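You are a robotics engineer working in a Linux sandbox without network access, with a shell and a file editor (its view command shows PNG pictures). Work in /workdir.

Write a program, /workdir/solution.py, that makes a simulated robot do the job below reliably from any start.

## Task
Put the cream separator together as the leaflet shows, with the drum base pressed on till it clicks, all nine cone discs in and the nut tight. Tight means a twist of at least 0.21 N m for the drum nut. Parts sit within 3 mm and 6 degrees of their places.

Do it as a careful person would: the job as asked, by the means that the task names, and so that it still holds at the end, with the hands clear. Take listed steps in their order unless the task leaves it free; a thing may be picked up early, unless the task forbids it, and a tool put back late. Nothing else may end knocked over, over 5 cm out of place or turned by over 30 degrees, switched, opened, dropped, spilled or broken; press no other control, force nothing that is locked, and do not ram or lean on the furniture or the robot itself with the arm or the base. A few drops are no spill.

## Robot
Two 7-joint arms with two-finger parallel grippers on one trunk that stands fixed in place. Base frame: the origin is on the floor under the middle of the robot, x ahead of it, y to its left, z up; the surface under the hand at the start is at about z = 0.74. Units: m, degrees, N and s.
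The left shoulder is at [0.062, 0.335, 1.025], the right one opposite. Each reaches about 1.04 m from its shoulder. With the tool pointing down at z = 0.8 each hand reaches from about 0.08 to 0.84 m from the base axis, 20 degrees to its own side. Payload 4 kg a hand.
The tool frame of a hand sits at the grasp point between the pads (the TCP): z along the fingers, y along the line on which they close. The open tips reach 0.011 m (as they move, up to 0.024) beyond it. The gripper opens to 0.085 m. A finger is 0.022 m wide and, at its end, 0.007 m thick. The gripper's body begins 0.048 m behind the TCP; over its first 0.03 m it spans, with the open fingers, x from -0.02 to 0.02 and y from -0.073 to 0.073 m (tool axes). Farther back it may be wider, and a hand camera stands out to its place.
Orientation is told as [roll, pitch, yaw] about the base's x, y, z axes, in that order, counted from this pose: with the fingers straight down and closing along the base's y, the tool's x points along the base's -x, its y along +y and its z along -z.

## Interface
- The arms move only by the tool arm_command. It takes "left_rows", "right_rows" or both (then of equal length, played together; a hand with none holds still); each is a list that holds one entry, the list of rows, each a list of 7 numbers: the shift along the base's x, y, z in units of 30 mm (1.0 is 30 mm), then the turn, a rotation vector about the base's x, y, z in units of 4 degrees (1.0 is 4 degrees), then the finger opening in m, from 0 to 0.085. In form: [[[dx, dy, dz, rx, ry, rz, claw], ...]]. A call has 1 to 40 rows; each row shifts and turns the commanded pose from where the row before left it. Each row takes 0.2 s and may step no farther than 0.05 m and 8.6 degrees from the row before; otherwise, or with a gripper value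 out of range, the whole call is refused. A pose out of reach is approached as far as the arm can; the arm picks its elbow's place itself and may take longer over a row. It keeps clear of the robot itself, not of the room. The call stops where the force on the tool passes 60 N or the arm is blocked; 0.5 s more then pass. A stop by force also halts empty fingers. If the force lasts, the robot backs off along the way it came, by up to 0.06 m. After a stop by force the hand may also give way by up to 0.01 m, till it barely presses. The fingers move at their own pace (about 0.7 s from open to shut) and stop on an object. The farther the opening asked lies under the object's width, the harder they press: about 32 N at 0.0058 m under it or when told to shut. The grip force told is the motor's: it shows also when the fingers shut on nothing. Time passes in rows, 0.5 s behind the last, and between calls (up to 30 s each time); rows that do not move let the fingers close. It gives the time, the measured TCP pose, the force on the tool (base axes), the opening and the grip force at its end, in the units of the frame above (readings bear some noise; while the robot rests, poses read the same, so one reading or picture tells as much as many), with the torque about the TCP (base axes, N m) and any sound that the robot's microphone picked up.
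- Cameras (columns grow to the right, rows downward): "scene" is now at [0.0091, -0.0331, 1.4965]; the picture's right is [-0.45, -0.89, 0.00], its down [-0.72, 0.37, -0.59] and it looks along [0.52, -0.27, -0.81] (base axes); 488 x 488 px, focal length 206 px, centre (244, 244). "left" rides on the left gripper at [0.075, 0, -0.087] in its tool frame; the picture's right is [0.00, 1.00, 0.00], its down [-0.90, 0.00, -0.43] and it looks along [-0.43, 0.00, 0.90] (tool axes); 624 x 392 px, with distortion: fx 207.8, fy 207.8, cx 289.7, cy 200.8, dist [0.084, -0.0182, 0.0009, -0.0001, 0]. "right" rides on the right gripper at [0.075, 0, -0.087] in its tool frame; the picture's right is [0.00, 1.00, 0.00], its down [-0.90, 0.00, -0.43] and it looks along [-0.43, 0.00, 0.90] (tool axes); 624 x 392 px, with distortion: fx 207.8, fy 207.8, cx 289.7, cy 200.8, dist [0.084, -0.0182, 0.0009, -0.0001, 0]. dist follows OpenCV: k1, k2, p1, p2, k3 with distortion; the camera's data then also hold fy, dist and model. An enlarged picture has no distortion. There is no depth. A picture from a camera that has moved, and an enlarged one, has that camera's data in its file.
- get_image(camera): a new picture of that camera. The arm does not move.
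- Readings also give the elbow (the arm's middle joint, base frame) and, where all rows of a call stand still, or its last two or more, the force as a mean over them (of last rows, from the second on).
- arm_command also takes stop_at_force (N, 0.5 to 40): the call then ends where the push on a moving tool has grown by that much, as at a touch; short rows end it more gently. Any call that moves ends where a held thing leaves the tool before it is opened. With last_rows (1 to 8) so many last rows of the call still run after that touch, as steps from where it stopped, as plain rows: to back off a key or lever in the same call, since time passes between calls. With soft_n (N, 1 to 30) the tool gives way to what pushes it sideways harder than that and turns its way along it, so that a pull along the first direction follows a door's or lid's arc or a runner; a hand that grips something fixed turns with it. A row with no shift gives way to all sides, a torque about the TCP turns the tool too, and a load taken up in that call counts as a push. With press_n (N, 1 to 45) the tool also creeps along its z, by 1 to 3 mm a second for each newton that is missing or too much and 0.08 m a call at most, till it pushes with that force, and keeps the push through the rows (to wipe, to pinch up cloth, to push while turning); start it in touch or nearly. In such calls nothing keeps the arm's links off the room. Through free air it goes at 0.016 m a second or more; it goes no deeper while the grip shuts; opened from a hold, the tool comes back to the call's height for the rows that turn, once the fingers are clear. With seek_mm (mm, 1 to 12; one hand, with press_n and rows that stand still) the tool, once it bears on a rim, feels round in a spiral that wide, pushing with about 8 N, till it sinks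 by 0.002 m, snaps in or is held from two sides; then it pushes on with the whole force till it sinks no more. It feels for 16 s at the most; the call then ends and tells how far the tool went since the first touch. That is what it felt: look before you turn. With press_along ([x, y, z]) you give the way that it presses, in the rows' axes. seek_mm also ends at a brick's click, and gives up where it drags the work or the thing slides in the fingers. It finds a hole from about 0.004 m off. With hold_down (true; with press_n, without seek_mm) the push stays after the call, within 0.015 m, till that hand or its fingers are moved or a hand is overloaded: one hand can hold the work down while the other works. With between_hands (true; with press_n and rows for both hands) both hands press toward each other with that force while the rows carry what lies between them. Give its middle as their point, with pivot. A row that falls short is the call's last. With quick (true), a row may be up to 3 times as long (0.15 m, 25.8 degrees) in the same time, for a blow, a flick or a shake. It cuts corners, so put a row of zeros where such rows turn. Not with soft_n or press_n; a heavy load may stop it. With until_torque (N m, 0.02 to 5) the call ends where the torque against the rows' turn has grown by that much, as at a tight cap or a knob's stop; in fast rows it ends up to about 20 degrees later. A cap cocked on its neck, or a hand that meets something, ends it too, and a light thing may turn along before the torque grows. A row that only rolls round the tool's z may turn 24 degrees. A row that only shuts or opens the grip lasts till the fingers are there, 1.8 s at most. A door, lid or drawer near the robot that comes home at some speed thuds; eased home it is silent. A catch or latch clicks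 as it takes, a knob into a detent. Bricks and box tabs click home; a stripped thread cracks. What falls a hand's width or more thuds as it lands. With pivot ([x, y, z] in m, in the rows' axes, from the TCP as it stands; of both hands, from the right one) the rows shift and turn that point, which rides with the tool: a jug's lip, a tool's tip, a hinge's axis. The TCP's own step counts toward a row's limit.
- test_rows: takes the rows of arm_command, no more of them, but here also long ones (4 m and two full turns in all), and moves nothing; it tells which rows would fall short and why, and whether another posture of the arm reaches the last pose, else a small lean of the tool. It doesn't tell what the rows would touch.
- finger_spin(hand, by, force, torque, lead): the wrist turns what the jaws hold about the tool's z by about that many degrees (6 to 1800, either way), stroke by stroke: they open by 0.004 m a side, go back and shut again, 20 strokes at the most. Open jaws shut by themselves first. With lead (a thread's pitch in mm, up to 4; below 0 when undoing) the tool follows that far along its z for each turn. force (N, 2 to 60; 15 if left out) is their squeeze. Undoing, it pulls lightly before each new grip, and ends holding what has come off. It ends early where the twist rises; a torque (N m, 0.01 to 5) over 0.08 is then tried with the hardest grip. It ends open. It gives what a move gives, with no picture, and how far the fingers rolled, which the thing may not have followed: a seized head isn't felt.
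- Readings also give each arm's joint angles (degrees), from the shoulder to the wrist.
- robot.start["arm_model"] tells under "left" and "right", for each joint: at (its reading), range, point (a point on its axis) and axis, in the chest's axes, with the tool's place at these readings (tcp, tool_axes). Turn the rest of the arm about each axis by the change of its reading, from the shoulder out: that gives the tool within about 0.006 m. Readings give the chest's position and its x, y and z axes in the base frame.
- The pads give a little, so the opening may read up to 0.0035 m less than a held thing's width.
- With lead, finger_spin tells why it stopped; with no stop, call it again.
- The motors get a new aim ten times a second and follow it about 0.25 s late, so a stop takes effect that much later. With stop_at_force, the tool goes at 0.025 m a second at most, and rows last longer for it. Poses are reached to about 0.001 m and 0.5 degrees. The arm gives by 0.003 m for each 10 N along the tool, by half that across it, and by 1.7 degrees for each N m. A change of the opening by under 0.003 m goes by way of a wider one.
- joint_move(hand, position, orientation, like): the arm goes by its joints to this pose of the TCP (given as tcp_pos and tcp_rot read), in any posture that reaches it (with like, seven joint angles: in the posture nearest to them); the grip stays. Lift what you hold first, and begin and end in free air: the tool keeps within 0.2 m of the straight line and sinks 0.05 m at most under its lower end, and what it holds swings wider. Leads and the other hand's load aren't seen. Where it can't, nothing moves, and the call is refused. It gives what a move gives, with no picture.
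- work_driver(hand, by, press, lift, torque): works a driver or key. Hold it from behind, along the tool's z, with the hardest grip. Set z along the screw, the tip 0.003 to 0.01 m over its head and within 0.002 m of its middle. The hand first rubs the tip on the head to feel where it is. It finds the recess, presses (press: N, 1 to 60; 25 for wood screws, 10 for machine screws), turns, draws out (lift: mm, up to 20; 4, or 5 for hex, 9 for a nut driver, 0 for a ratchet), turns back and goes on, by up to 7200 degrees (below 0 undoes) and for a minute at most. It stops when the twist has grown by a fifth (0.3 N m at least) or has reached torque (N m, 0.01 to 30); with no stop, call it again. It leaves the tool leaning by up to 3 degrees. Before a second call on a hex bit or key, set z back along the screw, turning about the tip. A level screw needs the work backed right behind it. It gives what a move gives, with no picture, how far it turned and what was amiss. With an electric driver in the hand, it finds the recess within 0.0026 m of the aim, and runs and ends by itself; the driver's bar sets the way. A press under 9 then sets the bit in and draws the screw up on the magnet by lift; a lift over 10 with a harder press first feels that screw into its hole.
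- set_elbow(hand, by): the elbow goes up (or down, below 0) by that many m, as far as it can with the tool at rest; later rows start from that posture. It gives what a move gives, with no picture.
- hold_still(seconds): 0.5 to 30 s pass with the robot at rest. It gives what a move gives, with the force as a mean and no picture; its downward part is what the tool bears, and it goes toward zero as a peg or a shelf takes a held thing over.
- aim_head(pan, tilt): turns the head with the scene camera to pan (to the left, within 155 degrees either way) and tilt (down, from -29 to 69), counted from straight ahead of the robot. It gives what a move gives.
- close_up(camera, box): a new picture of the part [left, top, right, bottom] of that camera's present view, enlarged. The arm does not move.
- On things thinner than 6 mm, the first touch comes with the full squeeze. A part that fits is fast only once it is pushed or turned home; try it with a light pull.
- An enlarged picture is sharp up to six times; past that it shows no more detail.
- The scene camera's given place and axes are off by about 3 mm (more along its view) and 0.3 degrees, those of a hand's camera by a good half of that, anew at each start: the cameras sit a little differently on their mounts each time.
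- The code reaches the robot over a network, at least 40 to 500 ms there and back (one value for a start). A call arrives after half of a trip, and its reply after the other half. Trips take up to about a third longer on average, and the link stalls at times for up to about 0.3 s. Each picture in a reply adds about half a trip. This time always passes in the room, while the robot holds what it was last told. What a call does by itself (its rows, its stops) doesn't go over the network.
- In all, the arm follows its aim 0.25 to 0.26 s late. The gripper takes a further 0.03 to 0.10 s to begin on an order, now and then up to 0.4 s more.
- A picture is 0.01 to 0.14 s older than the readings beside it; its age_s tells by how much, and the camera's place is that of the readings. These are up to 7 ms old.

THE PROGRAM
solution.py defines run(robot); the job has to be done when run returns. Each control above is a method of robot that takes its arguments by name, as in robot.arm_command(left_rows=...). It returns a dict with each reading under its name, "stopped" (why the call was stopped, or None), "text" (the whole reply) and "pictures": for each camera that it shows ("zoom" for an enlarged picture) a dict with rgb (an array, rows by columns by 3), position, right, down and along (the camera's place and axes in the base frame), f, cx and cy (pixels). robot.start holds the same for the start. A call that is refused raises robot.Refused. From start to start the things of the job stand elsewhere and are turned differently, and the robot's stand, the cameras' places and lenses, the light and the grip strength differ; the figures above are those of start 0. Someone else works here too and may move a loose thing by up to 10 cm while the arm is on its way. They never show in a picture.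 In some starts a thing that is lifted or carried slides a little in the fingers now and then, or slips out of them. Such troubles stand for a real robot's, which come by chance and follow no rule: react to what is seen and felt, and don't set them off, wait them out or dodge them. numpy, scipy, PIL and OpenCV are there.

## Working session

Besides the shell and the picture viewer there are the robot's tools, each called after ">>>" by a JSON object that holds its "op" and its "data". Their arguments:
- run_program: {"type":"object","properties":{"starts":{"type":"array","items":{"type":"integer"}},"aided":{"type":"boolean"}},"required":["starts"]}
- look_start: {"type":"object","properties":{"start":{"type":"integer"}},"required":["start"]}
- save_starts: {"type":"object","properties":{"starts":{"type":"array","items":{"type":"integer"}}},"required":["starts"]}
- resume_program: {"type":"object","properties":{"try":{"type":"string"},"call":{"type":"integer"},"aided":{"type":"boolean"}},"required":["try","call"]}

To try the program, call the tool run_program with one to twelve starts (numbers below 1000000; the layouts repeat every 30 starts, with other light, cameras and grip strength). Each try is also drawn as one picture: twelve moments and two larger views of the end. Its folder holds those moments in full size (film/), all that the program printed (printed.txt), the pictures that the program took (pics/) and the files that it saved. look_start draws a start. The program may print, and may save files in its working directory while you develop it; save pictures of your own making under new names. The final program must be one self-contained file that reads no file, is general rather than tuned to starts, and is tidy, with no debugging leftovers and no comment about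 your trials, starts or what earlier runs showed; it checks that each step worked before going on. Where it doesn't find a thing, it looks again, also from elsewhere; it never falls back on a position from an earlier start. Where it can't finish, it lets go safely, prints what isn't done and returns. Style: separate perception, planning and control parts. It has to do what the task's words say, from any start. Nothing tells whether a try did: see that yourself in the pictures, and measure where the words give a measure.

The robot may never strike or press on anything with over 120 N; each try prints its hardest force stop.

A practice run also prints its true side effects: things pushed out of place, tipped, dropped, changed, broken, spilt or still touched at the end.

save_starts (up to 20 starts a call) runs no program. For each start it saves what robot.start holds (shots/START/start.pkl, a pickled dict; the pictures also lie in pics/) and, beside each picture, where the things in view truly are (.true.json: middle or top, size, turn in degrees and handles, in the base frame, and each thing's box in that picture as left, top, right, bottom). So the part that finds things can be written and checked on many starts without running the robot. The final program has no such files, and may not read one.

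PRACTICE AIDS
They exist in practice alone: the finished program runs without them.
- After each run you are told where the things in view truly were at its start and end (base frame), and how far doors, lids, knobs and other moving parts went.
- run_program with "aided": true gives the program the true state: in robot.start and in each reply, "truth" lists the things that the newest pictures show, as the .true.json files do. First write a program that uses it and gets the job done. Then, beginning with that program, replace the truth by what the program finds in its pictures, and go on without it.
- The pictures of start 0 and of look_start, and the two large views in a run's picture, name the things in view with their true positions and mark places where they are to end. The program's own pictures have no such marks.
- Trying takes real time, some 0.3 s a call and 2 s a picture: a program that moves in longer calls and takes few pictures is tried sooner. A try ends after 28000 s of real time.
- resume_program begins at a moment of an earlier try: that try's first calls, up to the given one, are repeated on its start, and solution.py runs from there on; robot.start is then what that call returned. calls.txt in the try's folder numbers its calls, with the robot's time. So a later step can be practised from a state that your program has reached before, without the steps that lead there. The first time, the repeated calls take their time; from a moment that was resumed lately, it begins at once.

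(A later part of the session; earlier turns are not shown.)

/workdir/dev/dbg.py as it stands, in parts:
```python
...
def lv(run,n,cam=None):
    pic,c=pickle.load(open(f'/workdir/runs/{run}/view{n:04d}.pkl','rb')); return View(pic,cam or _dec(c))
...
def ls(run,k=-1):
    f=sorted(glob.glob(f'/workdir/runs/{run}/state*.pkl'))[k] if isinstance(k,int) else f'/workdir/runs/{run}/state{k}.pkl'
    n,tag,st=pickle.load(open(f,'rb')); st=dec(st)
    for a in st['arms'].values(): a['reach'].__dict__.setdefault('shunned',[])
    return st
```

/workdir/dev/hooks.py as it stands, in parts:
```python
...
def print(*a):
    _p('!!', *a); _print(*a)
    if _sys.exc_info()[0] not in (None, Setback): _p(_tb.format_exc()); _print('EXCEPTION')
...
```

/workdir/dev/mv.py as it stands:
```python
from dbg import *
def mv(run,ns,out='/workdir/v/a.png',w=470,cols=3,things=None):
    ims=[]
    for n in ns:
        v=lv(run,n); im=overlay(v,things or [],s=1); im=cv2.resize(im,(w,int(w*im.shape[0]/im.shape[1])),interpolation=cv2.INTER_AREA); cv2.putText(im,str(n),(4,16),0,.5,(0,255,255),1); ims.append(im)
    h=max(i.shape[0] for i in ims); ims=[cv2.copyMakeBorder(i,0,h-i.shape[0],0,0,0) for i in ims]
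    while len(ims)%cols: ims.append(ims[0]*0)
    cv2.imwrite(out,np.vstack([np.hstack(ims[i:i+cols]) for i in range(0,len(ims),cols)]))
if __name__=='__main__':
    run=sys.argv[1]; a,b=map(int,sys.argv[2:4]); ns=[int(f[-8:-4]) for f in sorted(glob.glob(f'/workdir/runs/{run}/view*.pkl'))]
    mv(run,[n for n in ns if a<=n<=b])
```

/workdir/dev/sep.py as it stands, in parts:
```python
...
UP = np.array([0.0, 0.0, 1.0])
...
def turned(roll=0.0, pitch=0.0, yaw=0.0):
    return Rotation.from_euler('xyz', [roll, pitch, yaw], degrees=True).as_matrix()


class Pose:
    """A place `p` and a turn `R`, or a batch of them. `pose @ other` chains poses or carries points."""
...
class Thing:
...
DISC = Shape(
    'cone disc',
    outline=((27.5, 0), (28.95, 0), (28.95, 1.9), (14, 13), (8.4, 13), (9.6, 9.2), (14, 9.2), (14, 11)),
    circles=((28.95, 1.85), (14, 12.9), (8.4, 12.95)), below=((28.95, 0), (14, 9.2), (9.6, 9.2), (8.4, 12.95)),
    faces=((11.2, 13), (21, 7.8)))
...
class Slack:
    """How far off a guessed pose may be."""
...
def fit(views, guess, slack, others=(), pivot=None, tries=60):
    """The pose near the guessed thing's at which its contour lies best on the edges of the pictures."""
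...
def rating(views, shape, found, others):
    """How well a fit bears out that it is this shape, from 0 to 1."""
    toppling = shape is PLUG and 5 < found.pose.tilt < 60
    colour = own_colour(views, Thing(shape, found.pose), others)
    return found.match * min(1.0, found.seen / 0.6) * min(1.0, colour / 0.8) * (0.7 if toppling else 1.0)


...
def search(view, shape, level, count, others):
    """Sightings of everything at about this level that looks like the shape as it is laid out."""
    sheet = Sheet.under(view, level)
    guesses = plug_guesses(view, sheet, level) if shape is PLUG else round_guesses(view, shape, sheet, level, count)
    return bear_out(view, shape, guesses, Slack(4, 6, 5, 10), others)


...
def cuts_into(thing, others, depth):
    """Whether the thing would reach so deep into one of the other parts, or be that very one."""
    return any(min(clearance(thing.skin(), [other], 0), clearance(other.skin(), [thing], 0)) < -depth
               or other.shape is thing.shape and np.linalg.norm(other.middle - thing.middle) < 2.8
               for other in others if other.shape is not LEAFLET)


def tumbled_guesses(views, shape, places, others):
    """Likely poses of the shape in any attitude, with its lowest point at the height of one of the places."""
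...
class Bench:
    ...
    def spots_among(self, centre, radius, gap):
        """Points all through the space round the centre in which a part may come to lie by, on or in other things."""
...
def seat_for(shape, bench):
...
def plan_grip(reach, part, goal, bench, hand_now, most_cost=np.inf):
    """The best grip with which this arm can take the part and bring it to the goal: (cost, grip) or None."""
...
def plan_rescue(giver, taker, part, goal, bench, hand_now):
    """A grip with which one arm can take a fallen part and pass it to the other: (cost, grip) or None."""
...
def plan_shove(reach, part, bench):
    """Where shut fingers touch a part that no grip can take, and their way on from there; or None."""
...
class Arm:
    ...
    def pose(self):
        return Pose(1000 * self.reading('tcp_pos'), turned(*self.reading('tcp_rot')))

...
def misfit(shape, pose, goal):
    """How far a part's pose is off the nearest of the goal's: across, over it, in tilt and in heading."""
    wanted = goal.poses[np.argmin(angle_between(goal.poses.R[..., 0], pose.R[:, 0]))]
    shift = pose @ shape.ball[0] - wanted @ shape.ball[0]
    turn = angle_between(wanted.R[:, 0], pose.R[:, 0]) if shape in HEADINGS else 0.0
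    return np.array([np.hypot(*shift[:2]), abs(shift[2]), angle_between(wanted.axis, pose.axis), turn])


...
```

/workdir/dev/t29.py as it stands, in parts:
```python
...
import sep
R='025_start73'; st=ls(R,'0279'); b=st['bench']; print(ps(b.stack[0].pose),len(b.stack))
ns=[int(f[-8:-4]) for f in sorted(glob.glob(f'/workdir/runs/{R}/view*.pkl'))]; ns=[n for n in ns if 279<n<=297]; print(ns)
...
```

View /workdir/v/a.png

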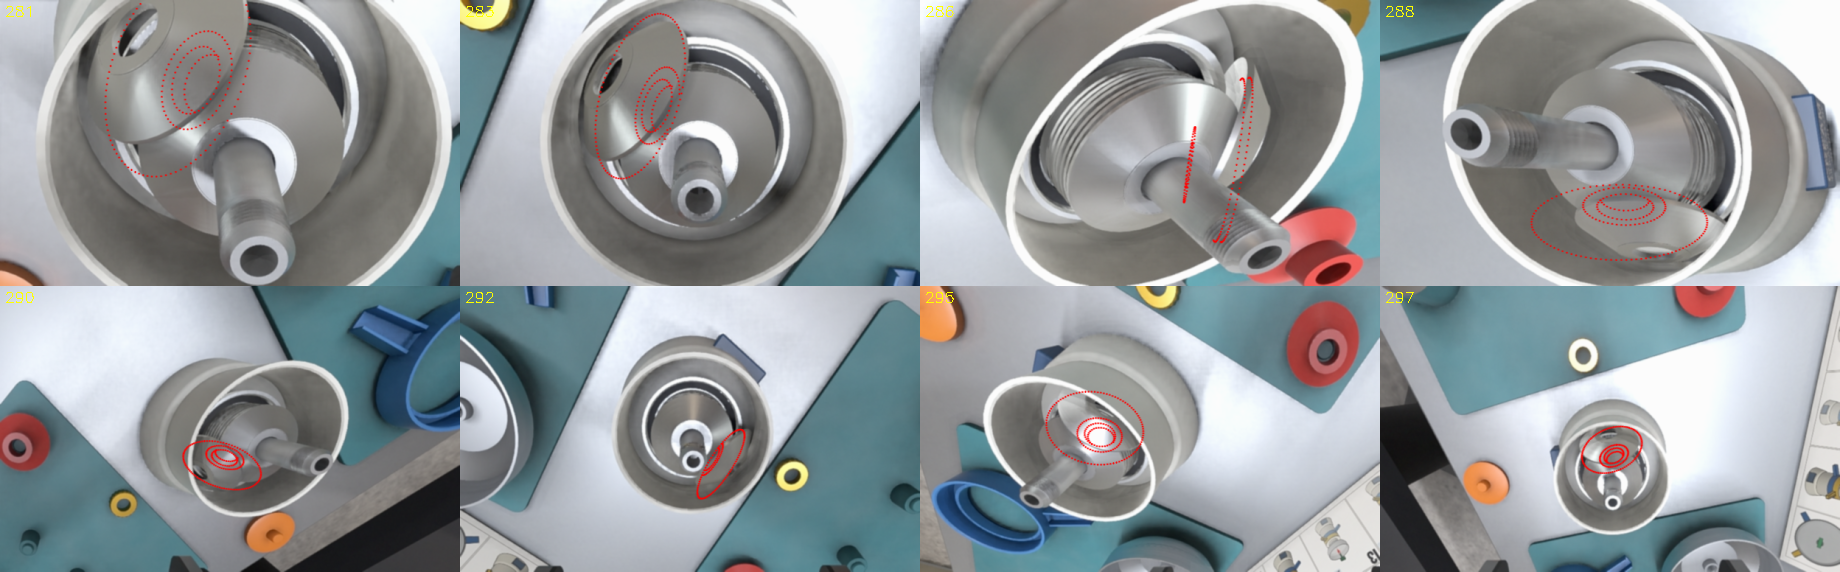

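```bash
cd /workdir/dev; cat > t30.py <<'E'
from mv import *
import sep
R='025_start73'; st=ls(R,'0279'); b=st['bench']
ns=[281, 283, 286, 288, 290, 292, 295]
V=[lv(R,n) for n in ns]
g=Pose((496.5,-47.9,824.8),turned(pitch=121.2,yaw=85))
G=tumbled_guesses(V,DISC,b.spots_among(b.stack[0].pose.p,63.,3.5),b.stack)
f=fit(V,Thing(DISC,G[0]),Slack(4,6,6,8),b.stack); print(ps(f.pose),f.match)
g=f.pose@Pose(2*UP,turned(roll=180))
for sl in (Slack(4,6,6,8),Slack(1.5,2,3)):
    f=fit(V,Thing(DISC,g),sl,b.stack); g=f.pose; print(ps(f.pose),round(f.match,2),round(f.seen,2),round(rating(V,DISC,f,b.stack),2),cuts_into(Thing(DISC,f.pose),b.stack,3))
print([round(fit([v],Thing(DISC,g),Slack(.5,.5,.5),b.stack).match,2) for v in V])
mv(R,ns,things=[Thing(DISC,g)],w=460,cols=4)
p=Thing(DISC,g); b.loose.append(p); goal=seat_for(DISC,b); A=st['arms']
for g,k in (('left','right'),('right','left')):
    print(g,plan_grip(A[g]['reach'],p,goal,b,A[g]['aim']),plan_rescue(A[g]['reach'],A[k]['reach'],p,goal,b,A[g]['aim']),plan_shove(A[g]['reach'],p,b))
print(misfit(DISC,p.pose,goal))
E
python3 t30.py
```

```text
(473.1,-67.7,857.9) tilt 164.5 hd 77.0 0.24631396357328708
(475.0,-65.8,856.5) tilt 11.1 hd 76.2 0.2 0.95 0.2 False
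(475.2,-65.6,856.7) tilt 10.2 hd 76.1 0.21 0.94 0.21 False
[np.float64(0.18), np.float64(0.24), np.float64(0.17), np.float64(0.3), np.float64(0.28), np.float64(0.29), np.float64(0.24)]
left (np.float64(1.3692129556800139), Grip(hand=<sep.Pose object at 0x7f0ac0517950>, width=58, opening=72, cost=np.float64(0.0), spare=7.6, grounded=False)) None (<sep.Pose object at 0x7f0ac01aa2d0>, array([-19.9,  25.1, -20. ]))
right (np.float64(1.0366794163594466), Grip(hand=<sep.Pose object at 0x7f0ac01aaed0>, width=58, opening=72, cost=np.float64(0.0), spare=7.6, grounded=False)) None (<sep.Pose object at 0x7f0ac01a85f0>, array([-19.9,  25.1, -20. ]))
[21.5 14.5 10.2  0. ]
```

View /workdir/v/a.png

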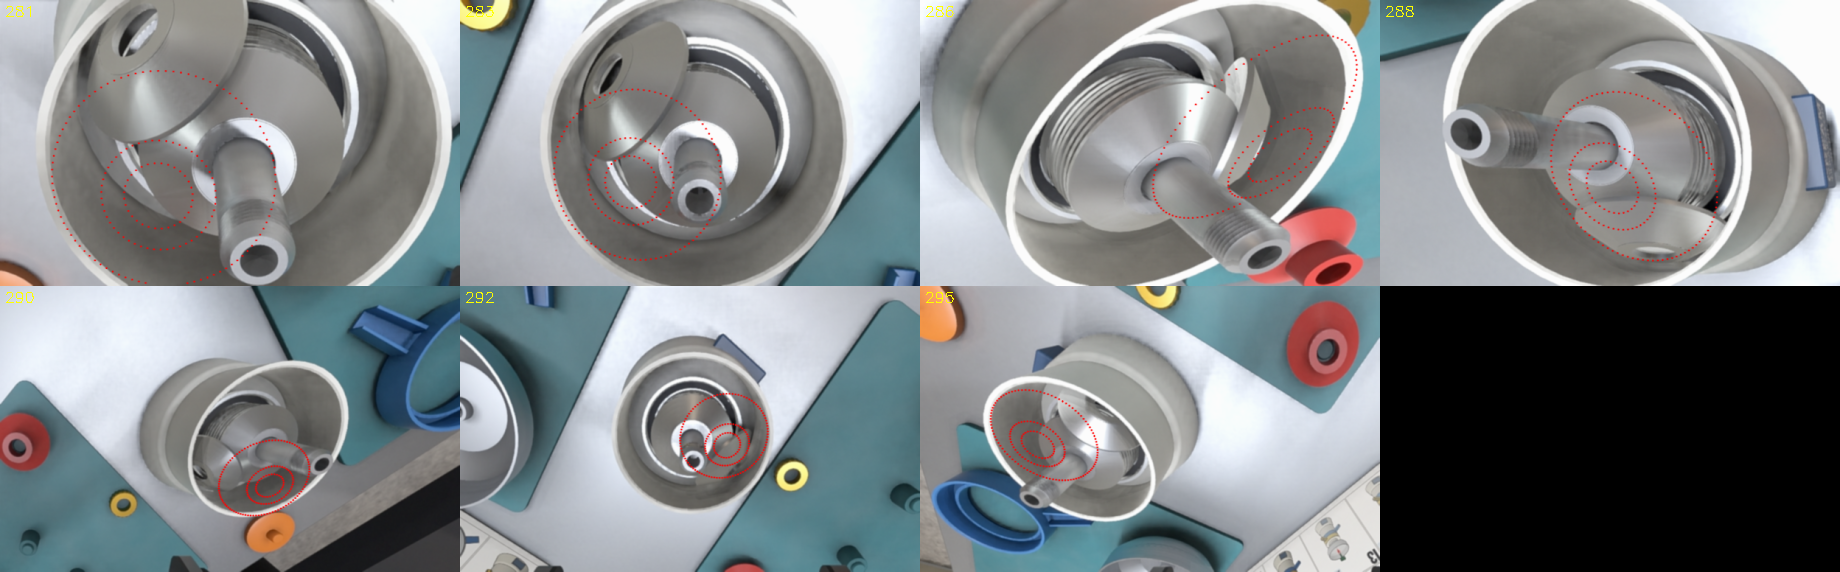

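```bash
cd /workdir/dev; cat > t30.py <<'E'
from mv import *
import sep
R='025_start73'; st=ls(R,'0279'); b=st['bench']
ns=[281, 283, 286, 288, 290, 292, 295]
V=[lv(R,n) for n in ns]
best=None
for tilt in (50,65,80):
    f=fit(V,Thing(DISC,Pose((496.5,-47.9,824.8),turned(pitch=tilt,yaw=80))),Slack(4,6,6,8),b.stack); print(ps(f.pose),round(f.match,2))
    if best is None or f.match>best.match: best=f
f=fit(V,Thing(DISC,best.pose),Slack(1.5,2,3),b.stack); g=f.pose; print(ps(f.pose),round(f.match,2),round(f.seen,2),round(rating(V,DISC,f,b.stack),2),cuts_into(Thing(DISC,f.pose),b.stack,3))
print([float(round(fit([v],Thing(DISC,g),Slack(.5,.5,.5),b.stack).match,2)) for v in V])
mv(R,ns,things=[Thing(DISC,g)],w=460,cols=4)
p=Thing(DISC,g); b.loose.append(p); goal=seat_for(DISC,b); A=st['arms']
for g,k in (('left','right'),('right','left')):
    print(g,plan_grip(A[g]['reach'],p,goal,b,A[g]['aim']),plan_rescue(A[g]['reach'],A[k]['reach'],p,goal,b,A[g]['aim']),plan_shove(A[g]['reach'],p,b))
print(misfit(DISC,p.pose,goal))
pickle.dump((p.pose.p,p.pose.R),open('/workdir/v/wedge73.pkl','wb'))
E
python3 t30.py
```

```text
(494.3,-51.0,821.7) tilt 62.5 hd 79.9 0.77
(494.2,-51.0,821.7) tilt 62.5 hd 79.9 0.77
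(494.2,-51.0,821.7) tilt 62.5 hd 80.5 0.77
(494.2,-51.0,821.7) tilt 62.5 hd 79.9 0.77 0.83 0.77 False
[0.85, 0.87, 0.93, 0.82, 0.69, 0.6, 0.81]
left None None None
right None None None
[36.7 23.8 62.5  0. ]
```

View /workdir/v/a.png

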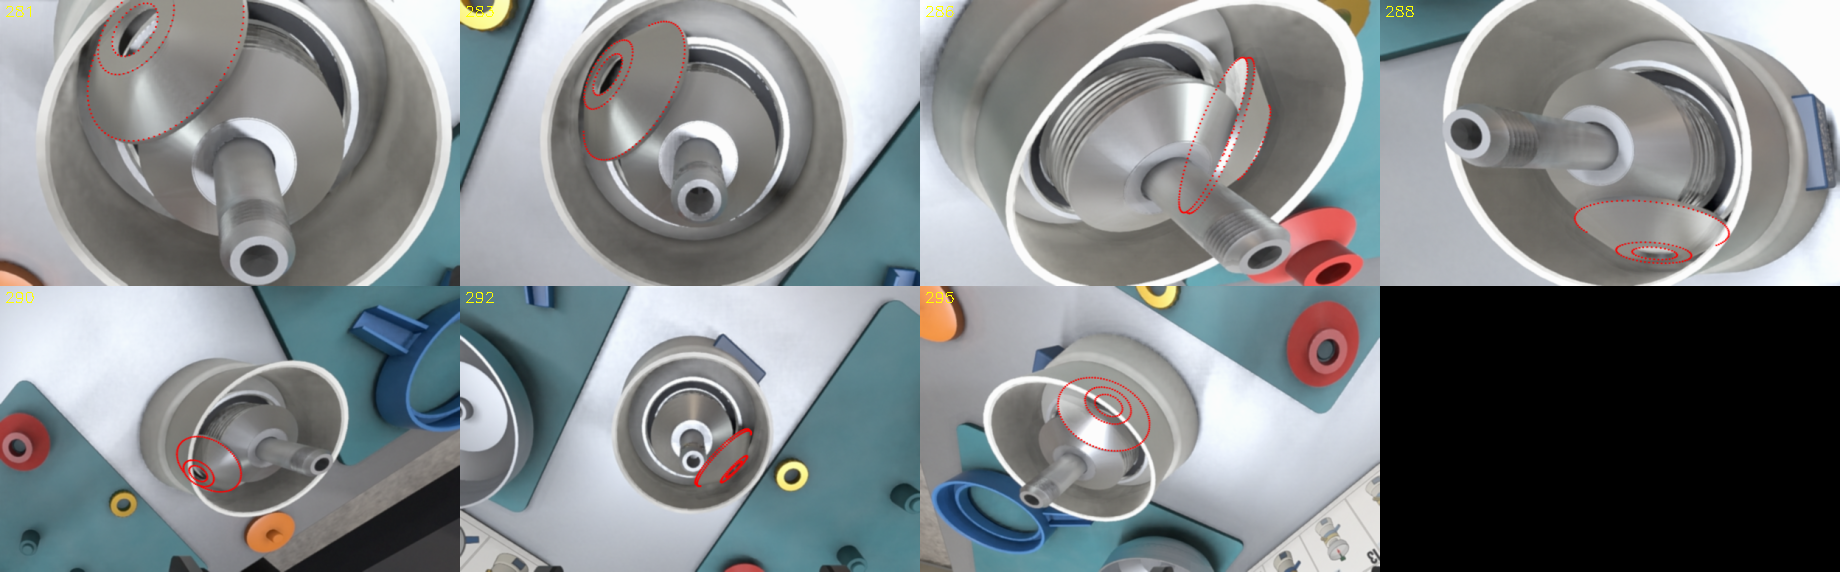

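```bash
cd /workdir/runs; for d in 0[12]*; do [ -f $d/log.txt ] || continue; python3 - $d <<'E'
import sys,re
d=sys.argv[1]; L=open(d+'/log.txt').read().split('\n'); out=[]
forced=any('DROP' in l for l in L); hs=None
for i,l in enumerate(L):
    m=re.search(r'follow_stack \[[^]]*\] \D+\(([-\d.]+),([-\d.]+)',l)
    if m: hs=(float(m[1]),float(m[2]))
    if l.startswith('!!') and 'left the fingers' in l and not any('DROP' in x for x in L[i-3:i]):
        p=re.search(r' [lr] \[ *([-\d.]+) +([-\d.]+) +([-\d.]+)',L[i-1]); row=re.search(r'row (\d+)',L[i-1])
        if p: out.append(f"{l[16:-18]}@d{(((float(p[1])-hs[0])**2+(float(p[2])-hs[1])**2)**.5 if hs else -1):.0f},z{float(p[3]):.0f},r{row and row[1]}")
n=sum(l.startswith('## placed') for l in L)
if out or n>15: print(d,'F' if forced else ' ',n,'; '.join(out))
E
done
```

```text
011_start4   19 
015_start1   19 
015_start2   10 cone disc@d274,z812,r4
016_start1   0 plug@d340,z1092,r20
019_start6   19 
019_start7   19 cone disc@d28,z929,r29
020_start8   20 
020_start9   20 
021_start10 F 19 cone disc@d112,z786,r4
021_start11 F 3 cone disc@d2,z872,r19
022_start12 F 2 cone disc@d256,z897,r16
023_start14   20 
023_start15   20 
023_start16   20 
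023_start17   20 
024_start18   19 
024_start19   20 milk spout@d172,z830,r12
024_start31   20 plug@d388,z939,r11
024_start32   20 
024_start33   19 
024_start34   20 
024_start35   20 
024_start36   20 
024_start37   20 cone disc@d4,z930,r29
024_start42   17 
024_start43   20 
025_start18   19 
025_start30   20 
025_start33   20 
025_start42   20 
025_start61 F 19 cone disc@d170,z782,r4; cone disc@d173,z778,r3; cone disc@d175,z781,r3; cone disc@d178,z782,r4; cone disc@d177,z776,r3; cone disc@d178,z779,r3; cone disc@d178,z777,r3; cone disc@d179,z783,r4
025_start64 F 19 bowl@d177,z972,r13
025_start65 F 20 cone disc@d123,z788,r4; cone disc@d117,z881,r11
025_start66 F 19 cone disc@d122,z826,r18; cone disc@d149,z780,r3; cone disc@d151,z775,r3; cone disc@d151,z777,r3
025_start67 F 17 
025_start73 F 14 cone disc@d144,z776,r3; cone disc@d135,z828,r16
025_start79 F 20 
027_start120   20 
027_start123   20 
027_start128   20 
027_start129   20 
027_start130   20 
027_start131   20 drum nut@d339,z804,r8; cream spout@d170,z888,r20; float chamber@d363,z869,r11
027_start132   20 milk spout@d147,z833,r9; float chamber@d507,z868,r11; bowl@d251,z934,r13; plug@d313,z843,r21; plug@d362,z816,r36
027_start134   20 
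027_start135   20 
027_start136   20 cone disc@d115,z826,r18
027_start137   20 
027_start138   20 
```

```bash
cd /workdir/dev; wc -l src/*; ls; ls ../runs | tail -20
```

```text
   255 src/10_geometry.py
   139 src/20_kit.py
   211 src/30_perception.py
   311 src/32_search.py
   574 src/40_planning.py
   263 src/50_control.py
   740 src/60_job.py
  2493 total
ba.py
ba1.py
ba2.py
ba3.py
ba4.py
build.py
dbg.py
drops.py
e1.py
e2.py
e3.py
e4.py
e5.py
ed.py
fl.sh
h2.py
hooks.py
hough.py
kin.py
lg.sh
lib0.py
m2.py
m3.py
m4.py
m5.py
mix.py
mont.py
mv.py
nonut.py
sep.py
src
st1.py
st2.py
survey_test.py
t.py
t10.py
t11.py
t12.py
t13.py
t14.py
t15.py
t16.py
t17.py
t18.py
t19.py
t2.py
t20.py
t21.py
t22.py
t23.py
t24.py
t25.py
t26.py
t27.py
t28.py
t29.py
t3.py
t30.py
t4.py
t5.py
t6.py
t7.py
t8.py
t9.py
tools.py
u1.py
x1.py
x2.py
x3.py
x4.py
x5.py
z1.py
025_start73
025_start79
026_start61
026_start66
026_start73
026_start79
026_start91
026_start96
027_start120
027_start123
027_start128
027_start129
027_start130
027_start131
027_start132
027_start134
027_start135
027_start136
027_start137
027_start138
```

```bash
cd /workdir/dev; cat src/60_job.py
```

```text
# ======================================================================================================
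# The job
# ======================================================================================================

SURVEY = (('left', 500, 230), ('right', 520, -45), ('right', 530, -330), ('right', 515, -645))
SURVEY_HEIGHT = 1160.0
WIDE_BOX = (100, 0, 480, 236)
NUT_PITCH, NUT_TORQUE = 1.5, 0.33
MOST_MISSES = 2  # after which a part is put down and taken anew
SEATED = (2.2, 1.8, 3.0, 4.0)  # the most misfit of a part that sits right


def padded(thing, margin):
    """Points that enclose the thing with a margin."""
    points = thing.skin()
    return points + margin * unit(points - thing.middle)


def misfit(shape, pose, goal):
    """How far a part's pose is off the nearest of the goal's: across, over it, in tilt and in heading."""
    wanted = goal.poses[np.argmin(angle_between(goal.poses.R[..., 0], pose.R[:, 0]))]
    shift = pose @ shape.ball[0] - wanted @ shape.ball[0]
    turn = angle_between(wanted.R[:, 0], pose.R[:, 0]) if shape in HEADINGS else 0.0
    return np.array([np.hypot(*shift[:2]), abs(shift[2]), angle_between(wanted.axis, pose.axis), turn])


class Worker:
    """Gets about with one arm at a time, while the other waits aside, and keeps track of the bench."""

    def __init__(self, robot):
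        self.link = Link(robot)
        self.arms = {side: Arm(self.link, side) for side in ('right', 'left')}
        self.arm = self.arms['left']
        self.bench = Bench()
        self.random = np.random.default_rng(0)
        self.lost_at = None  # where the next part has to be looked for
        self.searched_from = []  # the poses of the hand from which that has been done

    def persist(self, step, tries=12):
        """Runs the step till it works, getting clear after each setback."""
        for tries_left in range(tries)[::-1]:
            try:
                return step()
            except TROUBLES as setback:
                print(f'Setback: {setback}.')
                self.note(setback)
                if not tries_left:
                    raise
                try:
                    self.get_clear()
                except TROUBLES as further:
                    self.note(further)

    def note(self, setback):
        if getattr(setback, 'lost_at', None) is not None:
            self.lost_at = setback.lost_at

    # ---- getting about

    def other(self, arm):
        return next(other for other in self.arms.values() if other is not arm)

    def get_clear(self):
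        for arm in self.arms.values():
            if not arm.load and arm.width < WIDE_OPEN - 4 and (arm is self.arm or arm.swung):
                arm.set_fingers(arm.width + 4)
        self.use(next((arm for arm in self.arms.values() if arm.load), self.arm))
        self.arm.swing_back()
        self.rise()

    def rise(self):
        """Lifts the hand, and its load, straight up out of whatever stands round it."""
        arm = self.arm
        near = [thing for thing in self.bench.loose + self.bench.stack
                if np.linalg.norm((thing.middle - arm.pose.p)[:2]) < thing.radius + 60]
        height = max(top_of(near + [self.bench.table]), TABLE_HEIGHT + 45) + 20 - (arm.pose @ arm.points)[:, 2].min()
        if height > 0:
            arm.glide(arm.aim.shifted(height * UP), stride=15.0)

    def obstacles(self, arm):
        return self.bench.obstacles() + self.other(arm).body

    def travel(self, goal):
        self.arm.travel(goal, self.obstacles(self.arm))

    def park(self, arm):
        aside = yawed(130 * arm.sign, (370, 660 * arm.sign, 1150))
        if np.linalg.norm(arm.pose.p - aside.p) > 30:
            arm.swing_back()
            arm.travel(aside, self.obstacles(arm))

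    def use(self, arm):
        """Makes this the working arm."""
        self.park(self.other(arm))
        self.arm = arm

    # ---- looking

    def go_to_see(self, point, sight, earlier=()):
        """Brings a hand to where the sight from its camera ends at the point."""
        for arm in (self.arm, self.other(self.arm))[:1 if self.arm.load else 2]:
            points = hand_points(arm.width if arm.load else WIDE_OPEN, arm.load)
            hand = plan_view(arm.reach, arm.mount.p, point, sight, points, self.bench, arm.pose, earlier)
            if hand:
                self.use(arm)
                if not arm.load:
                    arm.opening = WIDE_OPEN
                self.travel(hand)
                return hand
        raise Setback('there is no place to look from')

    def views_round(self, points, distance, sights=(TO_LEFT, AHEAD, TO_RIGHT), hands=None):
        """Views of the points, each from another side than the last poses of the hand, which they are added to."""
        hands = [] if hands is None else hands
        for sight in sights:
            hands.append(self.go_to_see(points.mean(0), sight * distance, hands[-5:]))
            yield self.arm.look(points)

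    def survey(self):
        """Wide views of the whole table, from a little elsewhere each time."""
        shift = self.random.uniform((-70, -20, -25), (0, 20, 25)) * bool(self.bench.mats)
        views = []
        for side, x, y in SURVEY:
            self.use(self.arms[side])
            self.arm.opening = WIDE_OPEN
            self.travel(yawed(90 * self.arm.sign + shift[2], (x + shift[0], y + shift[1], SURVEY_HEIGHT)))
            views.append(self.arm.view(WIDE_BOX))
        return views

    def take_stock(self, views, sightings=(), doubted=()):
        """Notes what these wide views show of the things that are not yet known."""
        bench = self.bench
        missing = Counter(bench.to_mount) - Counter(thing.shape for thing in bench.loose)
        wanted, sightings = [*missing.elements()] + [HOUSING, SOCKET] * (not bench.stack), [*sightings]
        for view, shape in product(views, dict.fromkeys(wanted)):
            level = TABLE_HEIGHT + RAISED.get(shape, 4.0)
            sightings += search(view, shape, level, 14 if shape in (DISC, NUT) else 5, bench.hiders)
        for thing in pick_out(sightings, wanted, [*bench.stack[:1], *bench.loose, *doubted]):
            if thing.shape in ORDER:
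                bench.add_loose(thing)
            else:
                (bench.stack if thing.shape is HOUSING else bench.fixtures).append(thing)

    def look_for(self, shape, views, centre, radius):
        """Searches view after view for a part that may lie in any way round the centre. Returns it, or None."""
        bench, doubted = self.bench, []
        for view in views:
            bench.loose = [thing for thing in bench.loose if still_there(view, thing, bench.hiders)]
            known, spots = list(bench.loose), bench.spots(centre, radius, 3.0)
            spots = spots[view.sees(spots + 10 * UP, bench.hiders[len(bench.stack):])]
            for thing in known + bench.stack[:1] + doubted:
                spots = spots[np.linalg.norm((spots - thing.middle)[:, :2], axis=1) > 0.5 * thing.radius]
            self.take_stock([view], search_tumbled(view, shape, spots, bench.hiders + known), doubted)
            for sighted in [thing for thing in bench.waiting(shape) if thing not in known]:
                close = list(self.views_round(padded(sighted, 30), 160 + 1.5 * sighted.radius, (TO_LEFT, TO_RIGHT)))
                bench.loose.remove(sighted)
                spots = bench.spots(sighted.middle, 20.0, 2.0)
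                part = make_out(close, shape, spots, bench.hiders + bench.loose, [sighted.pose])
                if part:
                    bench.add_loose(part)
                    return part
                doubted.append(sighted)
        return None

    def look_among(self, shape, place):
        """Searches for a part that may have come to lie on or in other things round a place. Returns it, or None."""
        bench = self.bench
        views = list(self.views_round(place + round_points(125, 35, 12), 300, hands=self.searched_from))
        part = make_out(views, shape, bench.spots_among(place, 100.0, 4.5), bench.hiders + bench.loose)
        if part:
            bench.add_loose(part)
        return part

    def locate_leaflet(self):
        wide = self.link.wide_picture('scene')
        self.link.call('aim_head', pan=-13, tilt=40)
        middle, half = np.array([wide['cx'], wide['cy']]), 0.55 * wide['f']
        picture = self.link.close_up('scene', [*(middle - half), *(middle + half)])
        leaflet = find_leaflet(View(picture, Camera(wide)))
        if leaflet is None:
            raise Setback('the leaflet is not to be seen')
        self.bench.fixtures = [leaflet]

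    def calibrate(self, thing, level):
        """Looks from three sides at a thing on a known level, which gives its place and the camera's."""
        arm, views = self.arm, list(self.views_round(padded(thing, 14), 160 + thing.radius))
        guess = Thing(thing.shape, Pose((*thing.pose.p[:2], level)))
        thing.pose = fit(views, guess, Slack(5, 0.01, 0.01), tries=120).pose
        if arm is not self.arm or not calibrate(views, thing, arm.camera):
            raise Setback(f'the views of the {thing.shape.name} do not agree')
        return views

    def read_label(self, views=()):
        """Turns the stack to where its label shows, in these views or in new ones. Returns whether it does."""
        housing = self.bench.stack[0]

        def from_the_sides():
            for turn in (0, 35, -35, 120, -120):
                with suppress(Setback):
                    self.go_to_see(housing.pose.spun(turn) @ (150, 0, 30), 240 * AHEAD)
                    yield self.arm.look(padded(housing, 14))

        pose = next(filter(None, (find_label(view, self.bench.stack) for view in chain(views, from_the_sides()))), None)
        if pose:
            self.bench.move_stack(housing, pose)
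        return bool(pose)

    def get_ready(self):
        bench = self.bench
        bench.stack, bench.loose = [], []
        views = self.survey()
        self.locate_leaflet()
        bench.mats = find_mats(views)
        self.take_stock(views)
        discs = [part for part in bench.loose if part.shape is DISC and part.pose.p[2] > TABLE_HEIGHT + 16]
        if not (bench.stack and discs):
            raise Setback('the separator base or the discs are not to be seen')
        self.read_label(self.calibrate(bench.stack[0], TABLE_HEIGHT))
        self.use(self.arms['left'])
        self.calibrate(min(discs, key=lambda disc: np.linalg.norm(disc.pose.p - self.arm.reach.shoulder)),
                       TABLE_HEIGHT + RAISED[DISC])

    def follow_stack(self, views, member, slack=Slack(1.0, 0.3, 0.1, 0.3)):
        """Moves the stack to where the views show this member of it, if they do. Returns the fit."""
        found = fit(views, member, slack, [thing for thing in self.bench.stack if thing is not member])
        if found.good:
            self.bench.move_stack(member, found.pose)
        return found

    def sight_stack(self, view):
        """Moves the stack to where the view shows one of its wide rims. Returns whether it shows one."""
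        bench = self.bench
        for member in (thing for thing in bench.stack[::-1] if thing.radius > 55):
            before, level = member.pose, member.pose.p[2]
            for guess in round_guesses(view, member.shape, Sheet.under(view, level), level, 3):
                found = fit([view], Thing(member.shape, Pose(guess.p, before.R)), Slack(4, 0.5, 0.1, 0.1))
                if found.good and found.match > 0.65:
                    bench.move_stack(member, Pose(found.pose.p, before.R))
                    return True
        return False

    def relocate_stack(self):
        """Finds the separator again, and sees which parts are still on it."""
        bench, housing = self.bench, self.bench.stack[0]
        wide_views = self.views_round(housing.middle + round_points(190, 0, 12), 430, (AHEAD, TO_LEFT, TO_RIGHT))
        if not any(self.sight_stack(view) for view in wide_views):
            raise Setback('the separator is not to be seen')
        views = list(self.views_round(np.concatenate([padded(thing, 14) for thing in bench.stack]), 290))
        self.follow_stack(views, housing, Slack(1.5, 0.3, 0.1, 0.3))
        self.read_label(views)
        while bench.stack[1:] and not self.follow_stack(views, bench.stack[-1]).good:
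            self.lost_at = bench.stack.pop().middle


class Fitter(Worker):
    """Takes parts and sets them down."""

    def __init__(self, robot):
        super().__init__(robot)
        self.origin = None  # the pose in which the load was found
        self.misses = 0  # how often the load has failed to go in

    # ---- finding a part

    def known(self, shape):
        """The part of this shape to go for: one that lies on the stack, else the nearest of the least tried."""
        def rank(part):
            distance = np.linalg.norm(part.pose.p - self.bench.stack[0].pose.p)
            return not self.bench.over_stack(part.middle), part.attempts, distance

        return min(self.bench.waiting(shape), key=rank, default=None)

    def find(self, shape):
        part = None
        if self.lost_at is not None:
            place, self.lost_at = np.r_[self.lost_at[:2], TABLE_HEIGHT], None
            around = place + round_points(180, 0, 12)
            views = self.views_round(around, 380, (AHEAD, TO_LEFT, TO_RIGHT), self.searched_from)
            part = self.look_for(shape, views, place, 170.0) or self.look_among(shape, place)
        part = (part or self.known(shape)
                or self.look_for(shape, self.survey(), np.array([500.0, -200.0]), np.array([350.0, 750.0])))
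        if part is None:
            raise Setback(f'the {shape.name} is not to be seen', self.bench.stack[0].middle)
        part.attempts += 1
        self.searched_from.clear()
        return part

    def measure(self, part):
        """Measures a loose part from where the hand is."""
        view = self.arm.look(padded(part, 16))
        found = fit([view], part, Slack(4, 4, 3), self.bench.standing(part, *self.bench.fixtures), tries=100)
        self.bench.loose.remove(part)
        place, part.pose = part.middle, found.pose
        if not (found.good and own_colour([view], part) > 0.4 and faces_so([view], part, if_hidden=True)):
            raise Setback(f'the {part.shape.name} is not where it was', place)
        self.bench.add_loose(part)

    # ---- taking it

    def choose_grip(self, part, goal, to_pass_on=False):
        best = None
        for arm in (self.arm, self.other(self.arm)):
            extra = 0.0 if arm is self.arm else 1.0
            if to_pass_on:
                plan = plan_rescue(arm.reach, self.other(arm).reach, part, goal, self.bench, arm.pose)
            else:
                plan = plan_grip(arm.reach, part, goal, self.bench, arm.pose, best[0] - extra if best else np.inf)
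            if plan and (best is None or plan[0] + extra < best[0]):
                best = plan[0] + extra, arm, plan[1]
        return best and best[1:]
< truncated lines 311-422 >
...        return way
        raise Setback(f'the {part.shape.name} is out of reach')

    def shove(self, part):
        """Pushes a part away from what it leans on."""
        way = self.touch(part, lambda reach: plan_shove(reach, part, self.bench))
        self.bench.loose.remove(part)
        self.lost_at = part.middle
        self.arm.feel(self.arm.aim.shifted(way), 8.0, stride=2.0)

    def pass_on(self, goal):
        giver, taker = self.arm, self.other(self.arm)
        self.rise()
        self.measure_load()
        plan = plan_handover(giver.reach, taker.reach, giver.load, giver.width, goal, self.bench)
        if plan is None:
            raise Setback(f'the {giver.load.shape.name} cannot be passed on')
        pose, grip = plan
        taker.opening = max(grip.opening, 70.0)
        giver.swing_to(self.hand_for(pose), self.obstacles(giver))
        taker.swing_to((pose @ grip.hand).raised(WITHDRAWN), self.obstacles(taker))
        taker.glide((pose @ grip.hand).raised(HOVER))
        part = Thing(giver.load.shape, giver.load_pose)
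        found = fit([taker.look(padded(part, 16))], part, Slack(3, 3, 4), giver.body[:2], tries=200)
        if not found.good:
            raise Setback(f'the {part.shape.name} is not to be seen in the other hand')
        part.pose = found.pose
        self.grasp(taker, part, grip, (part.pose @ grip.hand).axis)
        giver.let_go(giver.width + 10)
        self.use(taker)
        taker.swing_back()

    # ---- setting it down

    def hand_for(self, pose, height=0.0):
        return pose.shifted(height * UP) @ self.arm.load.pose.inverse

    def choose_pose(self, goal):
        arm = self.arm
        plan = plan_setting(arm.reach, goal, arm.load, arm.width + 8, self.bench, arm.pose)
        if plan is None:
            raise Setback(f'the {arm.load.shape.name} cannot be brought there')
        return goal.poses[plan[1]]

    def measure_load(self, also=()):
        """Measures the load in the fingers. Returns the view, which holds these things too, or None."""
        arm = self.arm
        held = Thing(arm.load.shape, arm.load_pose)
        view = arm.look(np.concatenate([padded(thing, 8) for thing in (held, *also)]))
        grasp = arm.pose.raised(4 - tip_reach(arm.width)).p
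        found = None
        for slack in (Slack(1, 1.5, 2, 2), Slack(4, 5, 9, 6)):
            other = fit([view], held, slack, self.bench.stack, grasp, 120)
            found = other if found is None or other.match > found.match + 0.05 else found
            if found.match > 0.85:
                break
        if not found.good:
            return None
        arm.load.pose = arm.pose.inverse @ found.pose
        view.hiders.append(Thing(held.shape, found.pose))
        return view

    def release_height(self, pose):
        height = lowest_release(self.hand_for(pose), (self.arm.width, self.loosened()), self.bench)
        if height is None:
            raise Setback(f'the hand has no room to let go of the {self.arm.load.shape.name}')
        return height

    def loosened(self):
        """The opening at which the load is let go, so that the fingers come off it."""
        shape = self.arm.load.shape
        return 43.0 if shape is PLUG else self.arm.width + (4 if shape is RING else 9)

    def lower(self, pose, goal, height):
        """Lowers the load to this height over the pose, giving way where it rubs. Returns whether it got there.

        At no height it has to be felt to bear on something.
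        """
        arm = self.arm
        if not arm.feel(self.hand_for(pose, max(goal.entry + 4, height)), 4.0, stride=5.0):
            arm.settle(self.hand_for(pose, max(goal.entry + 4, height)), within=0.7)
        for force in (4.0, 6.0, 8.0):
            over = arm.load_pose.p[2] - pose.p[2] - height
            if not arm.feel(arm.aim.shifted(-(over + 9 * (height == 0)) * UP), force, stride=2.5):
                return height > 0
            if arm.load_pose.p[2] - pose.p[2] < height + 1.5:
                return True
        return False

    def release(self):
        """Opens the fingers and draws them out. Returns the part where it was let go."""
        arm = self.arm
        part = Thing(arm.load.shape, arm.load_pose)
        arm.let_go(self.loosened())
        self.bench.loose.append(part)
        self.lost_at = part.middle if self.bench.over_stack(part.middle) else None
        self.rise()
        return part

    def put_down(self, goal):
        self.travel(self.hand_for(self.choose_pose(goal), goal.staging))
        self.measure_load()
        pose = self.choose_pose(goal)
        self.arm.glide(self.hand_for(pose, goal.staging), stride=8.0)
        self.lower(pose, goal, self.release_height(pose))
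        return self.release()

    def put_back(self):
        """Puts the load where it was taken from or, if it lay amiss there, on a free place."""
        arm, bench, part = self.arm, self.bench, Thing(self.arm.load.shape, self.origin)
        amiss = clearance(part.skin(), bench.stack) < 5 or angle_between(at_rest(part)[2], part.pose.R[2]) > 10
        elsewhere = (pose for attitude in (at_rest(part), part.pose.R)
                     for pose in free_places(part, attitude, bench, arm.pose.p))
        for pose in chain([] if amiss else [part.pose], elsewhere, [part.pose]):
            goal = resting_place(part.shape, pose, bench)
            if plan_setting(arm.reach, goal, arm.load, self.loosened(), bench, arm.pose):
                return self.put_down(goal)
        raise Setback(f'there is no place for the {part.shape.name}')


class Job(Fitter):
    """Builds up the separator."""

    def __init__(self, robot):
        super().__init__(robot)
        self.fastened = False  # whether the part in work has clicked or got tight

    # ---- bringing a part into its seat

    def stage(self, goal):
        """Carries the load over its seat and measures both. Returns the pose that the load is to take.

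        Where the load hides the seat, the hand goes aside for a look only once it has missed.
        """
        arm, guide = self.arm, goal.base
        self.travel(self.hand_for(self.choose_pose(goal), goal.staging))
        view = self.measure_load([guide])
        found = view and self.follow_stack([view], guide)
        if view and not found.good and (found.seen > 0.15 or self.misses > 1):
            self.go_to_see(guide.middle, (190 + guide.radius) * BESIDE)
            view = arm.look(padded(guide, 14))
            view.hiders.append(Thing(arm.load.shape, arm.load_pose))
            if not self.follow_stack([view], guide).good:
                self.put_back()
                self.relocate_stack()
                raise Setback('the separator was not as it had been')
            self.travel(self.hand_for(self.choose_pose(goal), goal.staging))
            view = self.measure_load()
        if view is None:
            raise Setback(f'the {arm.load.shape.name} does not sit in the fingers as it should')
        pose = self.choose_pose(goal)
        arm.glide(self.hand_for(pose, goal.staging), stride=8.0)
        return pose

    def insert(self, goal):
        """Takes the load into its seat or, where the hand has no room for that, as near as it can, and lets go."""
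        arm, shape = self.arm, self.arm.load.shape
        pose = self.stage(goal)
        height = 11.0 if shape is NUT else self.release_height(pose)
        self.link.sounds.clear()
        self.fastened = False
        if not self.lower(pose, goal, height) and not (shape is DRUM and arm.load_pose.p[2] < pose.p[2] + 8):
            raise Setback(f'the {shape.name} does not go in')
        if shape is NUT:
            arm.feel(arm.aim.shifted(-4 * UP), 4.0, stride=2.0)
            return self.screw_down(goal)
        if shape is DRUM:
            self.press_home()
        elif self.measure_load():
            if shape is RING:
                arm.settle(self.hand_for(pose, height))
            if (misfit(shape, arm.load_pose.shifted(-height * UP), goal) > (2.5, 5.0, 4.0, 4.0)).any():
                raise Setback(f'the {shape.name} has shifted in the fingers')
        return self.release()

    def press_home(self):
        for force in (0.0, 12.0, 18.0):
            if force:
                self.arm.press(force)
            if any('snap' in sound or 'click' in sound for sound in self.link.sounds):
                self.fastened = True
                return
        raise Setback('the drum base does not click')

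    def screw_down(self, goal):
        """Turns the nut down till the twist rises. Returns it as it then stands."""
        arm = self.arm
        nut, grip_height = Thing(NUT, arm.load_pose), arm.load.pose.p[2]
        self.bench.loose.append(nut)
        self.lost_at = nut.middle
        for _ in range(5):
            self.fastened = arm.spin(1200, NUT_TORQUE, NUT_PITCH)
            nut.pose = fit([arm.look(padded(nut, 14))], nut, Slack(0.7, 4, 1.5), self.bench.stack, tries=100).pose
            if self.fastened:
                break
            arm.glide(arm.aim.shifted((nut.pose.p[2] - grip_height - arm.pose.p[2]) * UP), stride=4.0)
        self.rise()
        return nut

    def unscrew(self):
        """Backs the nut in the fingers off its thread."""
        arm, nut, width = self.arm, self.arm.load, self.arm.width
        for _ in range(5):
            arm.spin(-1200, 2 * NUT_TORQUE, NUT_PITCH)
            if arm.width < width + 5:
                arm.set_fingers(width - 8)
                arm.load = nut
                return
        raise Setback('the drum nut does not come off', arm.pose.p)

    def nudge(self, part, goal):
        """Coaxes a part that hangs over its seat, where the fingers cannot take it, down into it."""
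        drag = self.touch(part, lambda reach: plan_nudge(reach, part, goal.poses[0]))
        self.arm.press(3.0, drag)
        self.rise()

    # ---- checking it

    def locate_on_stack(self, shape, goal):
        """The part as it lies in or near its seat, looked at from more sides where it does not seem right."""
        arm, seat = self.arm, Thing(shape, goal.poses[0])
        arm.set_fingers(WIDE_OPEN)
        near = np.linalg.norm(arm.pose.p - seat.middle) < 170
        views, best = [], None
        for view in chain([arm.look(padded(seat, 12))] if near else [],
                          self.views_round(padded(seat, 22), 170 + seat.radius, (AHEAD, TO_LEFT, TO_RIGHT))):
            views.append(view)
            best = fit(views, seat, Slack(1.2, 2.5, 2.5), self.bench.stack, tries=120)
            part = Thing(shape, best.pose)
            if best.good and (misfit(shape, part.pose, goal) < SEATED).all() and faces_so(views, part, if_hidden=False):
                return part
        for height in (0, 10, 25, goal.entry):
            guess = Thing(shape, seat.pose.shifted(height * UP))
            other = fit(views, guess, Slack(4, 7, 9, 8), self.bench.stack, tries=200)
            best = other if other.match > best.match else best
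        best = fit(views, with_heading(views, Thing(shape, best.pose)), Slack(1, 1, 1), self.bench.stack)
        sunk = (best.pose @ shape.ball[0] - seat.middle)[2] < -2
        if best.match > 0.7 and best.good and not sunk:
            return Thing(shape, best.pose)
        around = np.concatenate([padded(thing, 40) for thing in (seat, self.bench.stack[0])])
        views += self.views_round(around[around[:, 2] > seat.middle[2] - 40], 250)
        spots = self.bench.spots_among(seat.pose.p, 63.0, 3.5)
        return make_out(views, shape, spots, self.bench.stack, [best.pose] * (not sunk))

    def confirm(self, shape, goal):
        """Adds the part to the stack if it sits right. Where it lies amiss on the stack, it counts as loose."""
        bench = self.bench
        part = self.locate_on_stack(shape, goal)
        bench.loose = [thing for thing in bench.loose if not bench.over_stack(thing.middle)]
        self.lost_at = None if part else goal.base.middle
        if part and shape is DISC and bench.to_mount.count(DISC) > 1 + len(bench.waiting(DISC)):
            lower = part.pose.shifted(-DISC_PITCH * UP)
            if (misfit(shape, lower, goal) < (2.2, 1.2, 2.0, 1.0)).all():  # a missing disc was nested in this one
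                bench.stack.append(Thing(shape, lower.upright()))
                goal = seat_for(shape, bench)
        if part and (misfit(shape, part.pose, goal) < SEATED).all() and (self.fastened or shape not in (DRUM, NUT)):
            bench.stack.append(Thing(shape, part.pose.upright()))
            self.fastened = False
            return True
        if part:
            bench.loose.append(part)
        return False

    def pick_up(self, part, goal):
        """Gets the part free and into a hand. A lying plug may have to be stood in its seat first, any way round."""
        if part.shape is PLUG and part.pose.tilt > 30 and not self.choose_grip(part, goal):
            self.fetch(part, goal.any_way_round)
            part, self.lost_at = self.insert(goal.any_way_round), None
        self.fetch(part, goal)
        if part.shape is NUT and (misfit(NUT, self.origin, goal)[:2] < (4, 14)).all():
            self.unscrew()

    def mount(self):
        """Puts the next part on."""
        shape = self.bench.to_mount[0]
        if shape in SPOUTS and not (self.arm.load or self.read_label()):
            self.relocate_stack()
            raise Setback('the label of the separator base is not to be seen')
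        goal = seat_for(shape, self.bench)
        if self.lost_at is not None and self.bench.over_stack(self.lost_at) and self.confirm(shape, goal):
            return
        if self.arm.load and self.misses >= MOST_MISSES:
            self.put_back()
            if self.confirm(shape, goal):
                return
            self.lost_at = None
        part = None if self.arm.load else self.find(shape)
        if part and shape in (RING, DISC) and (misfit(shape, part.pose, goal)[:2] < (20, 18)).all():
            self.nudge(part, goal)
        else:
            if part:
                self.pick_up(part, goal)
            self.misses += 1
            self.insert(goal)
        if not self.confirm(shape, goal):
            raise Setback(f'the {shape.name} does not sit right')

    def give_up(self):
        """Lets go of any load where that does no harm, and takes the hand away."""
        with suppress(*TROUBLES):
            self.get_clear()
        if self.arm.load:
            with suppress(*TROUBLES):
                self.persist(self.put_back, tries=2)
        with suppress(*TROUBLES):
            self.park(self.arm)


def run(robot):
    job = Job(robot)
    try:
        job.persist(job.get_ready)
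        while job.bench.to_mount:
            job.persist(job.mount)
        job.persist(lambda: job.park(job.arm))
    except TROUBLES:
        job.give_up()
    left = [shape.name for shape in job.bench.to_mount]
    print(f'Not done: {", ".join(left)}.' if left else 'The separator is put together.')
```

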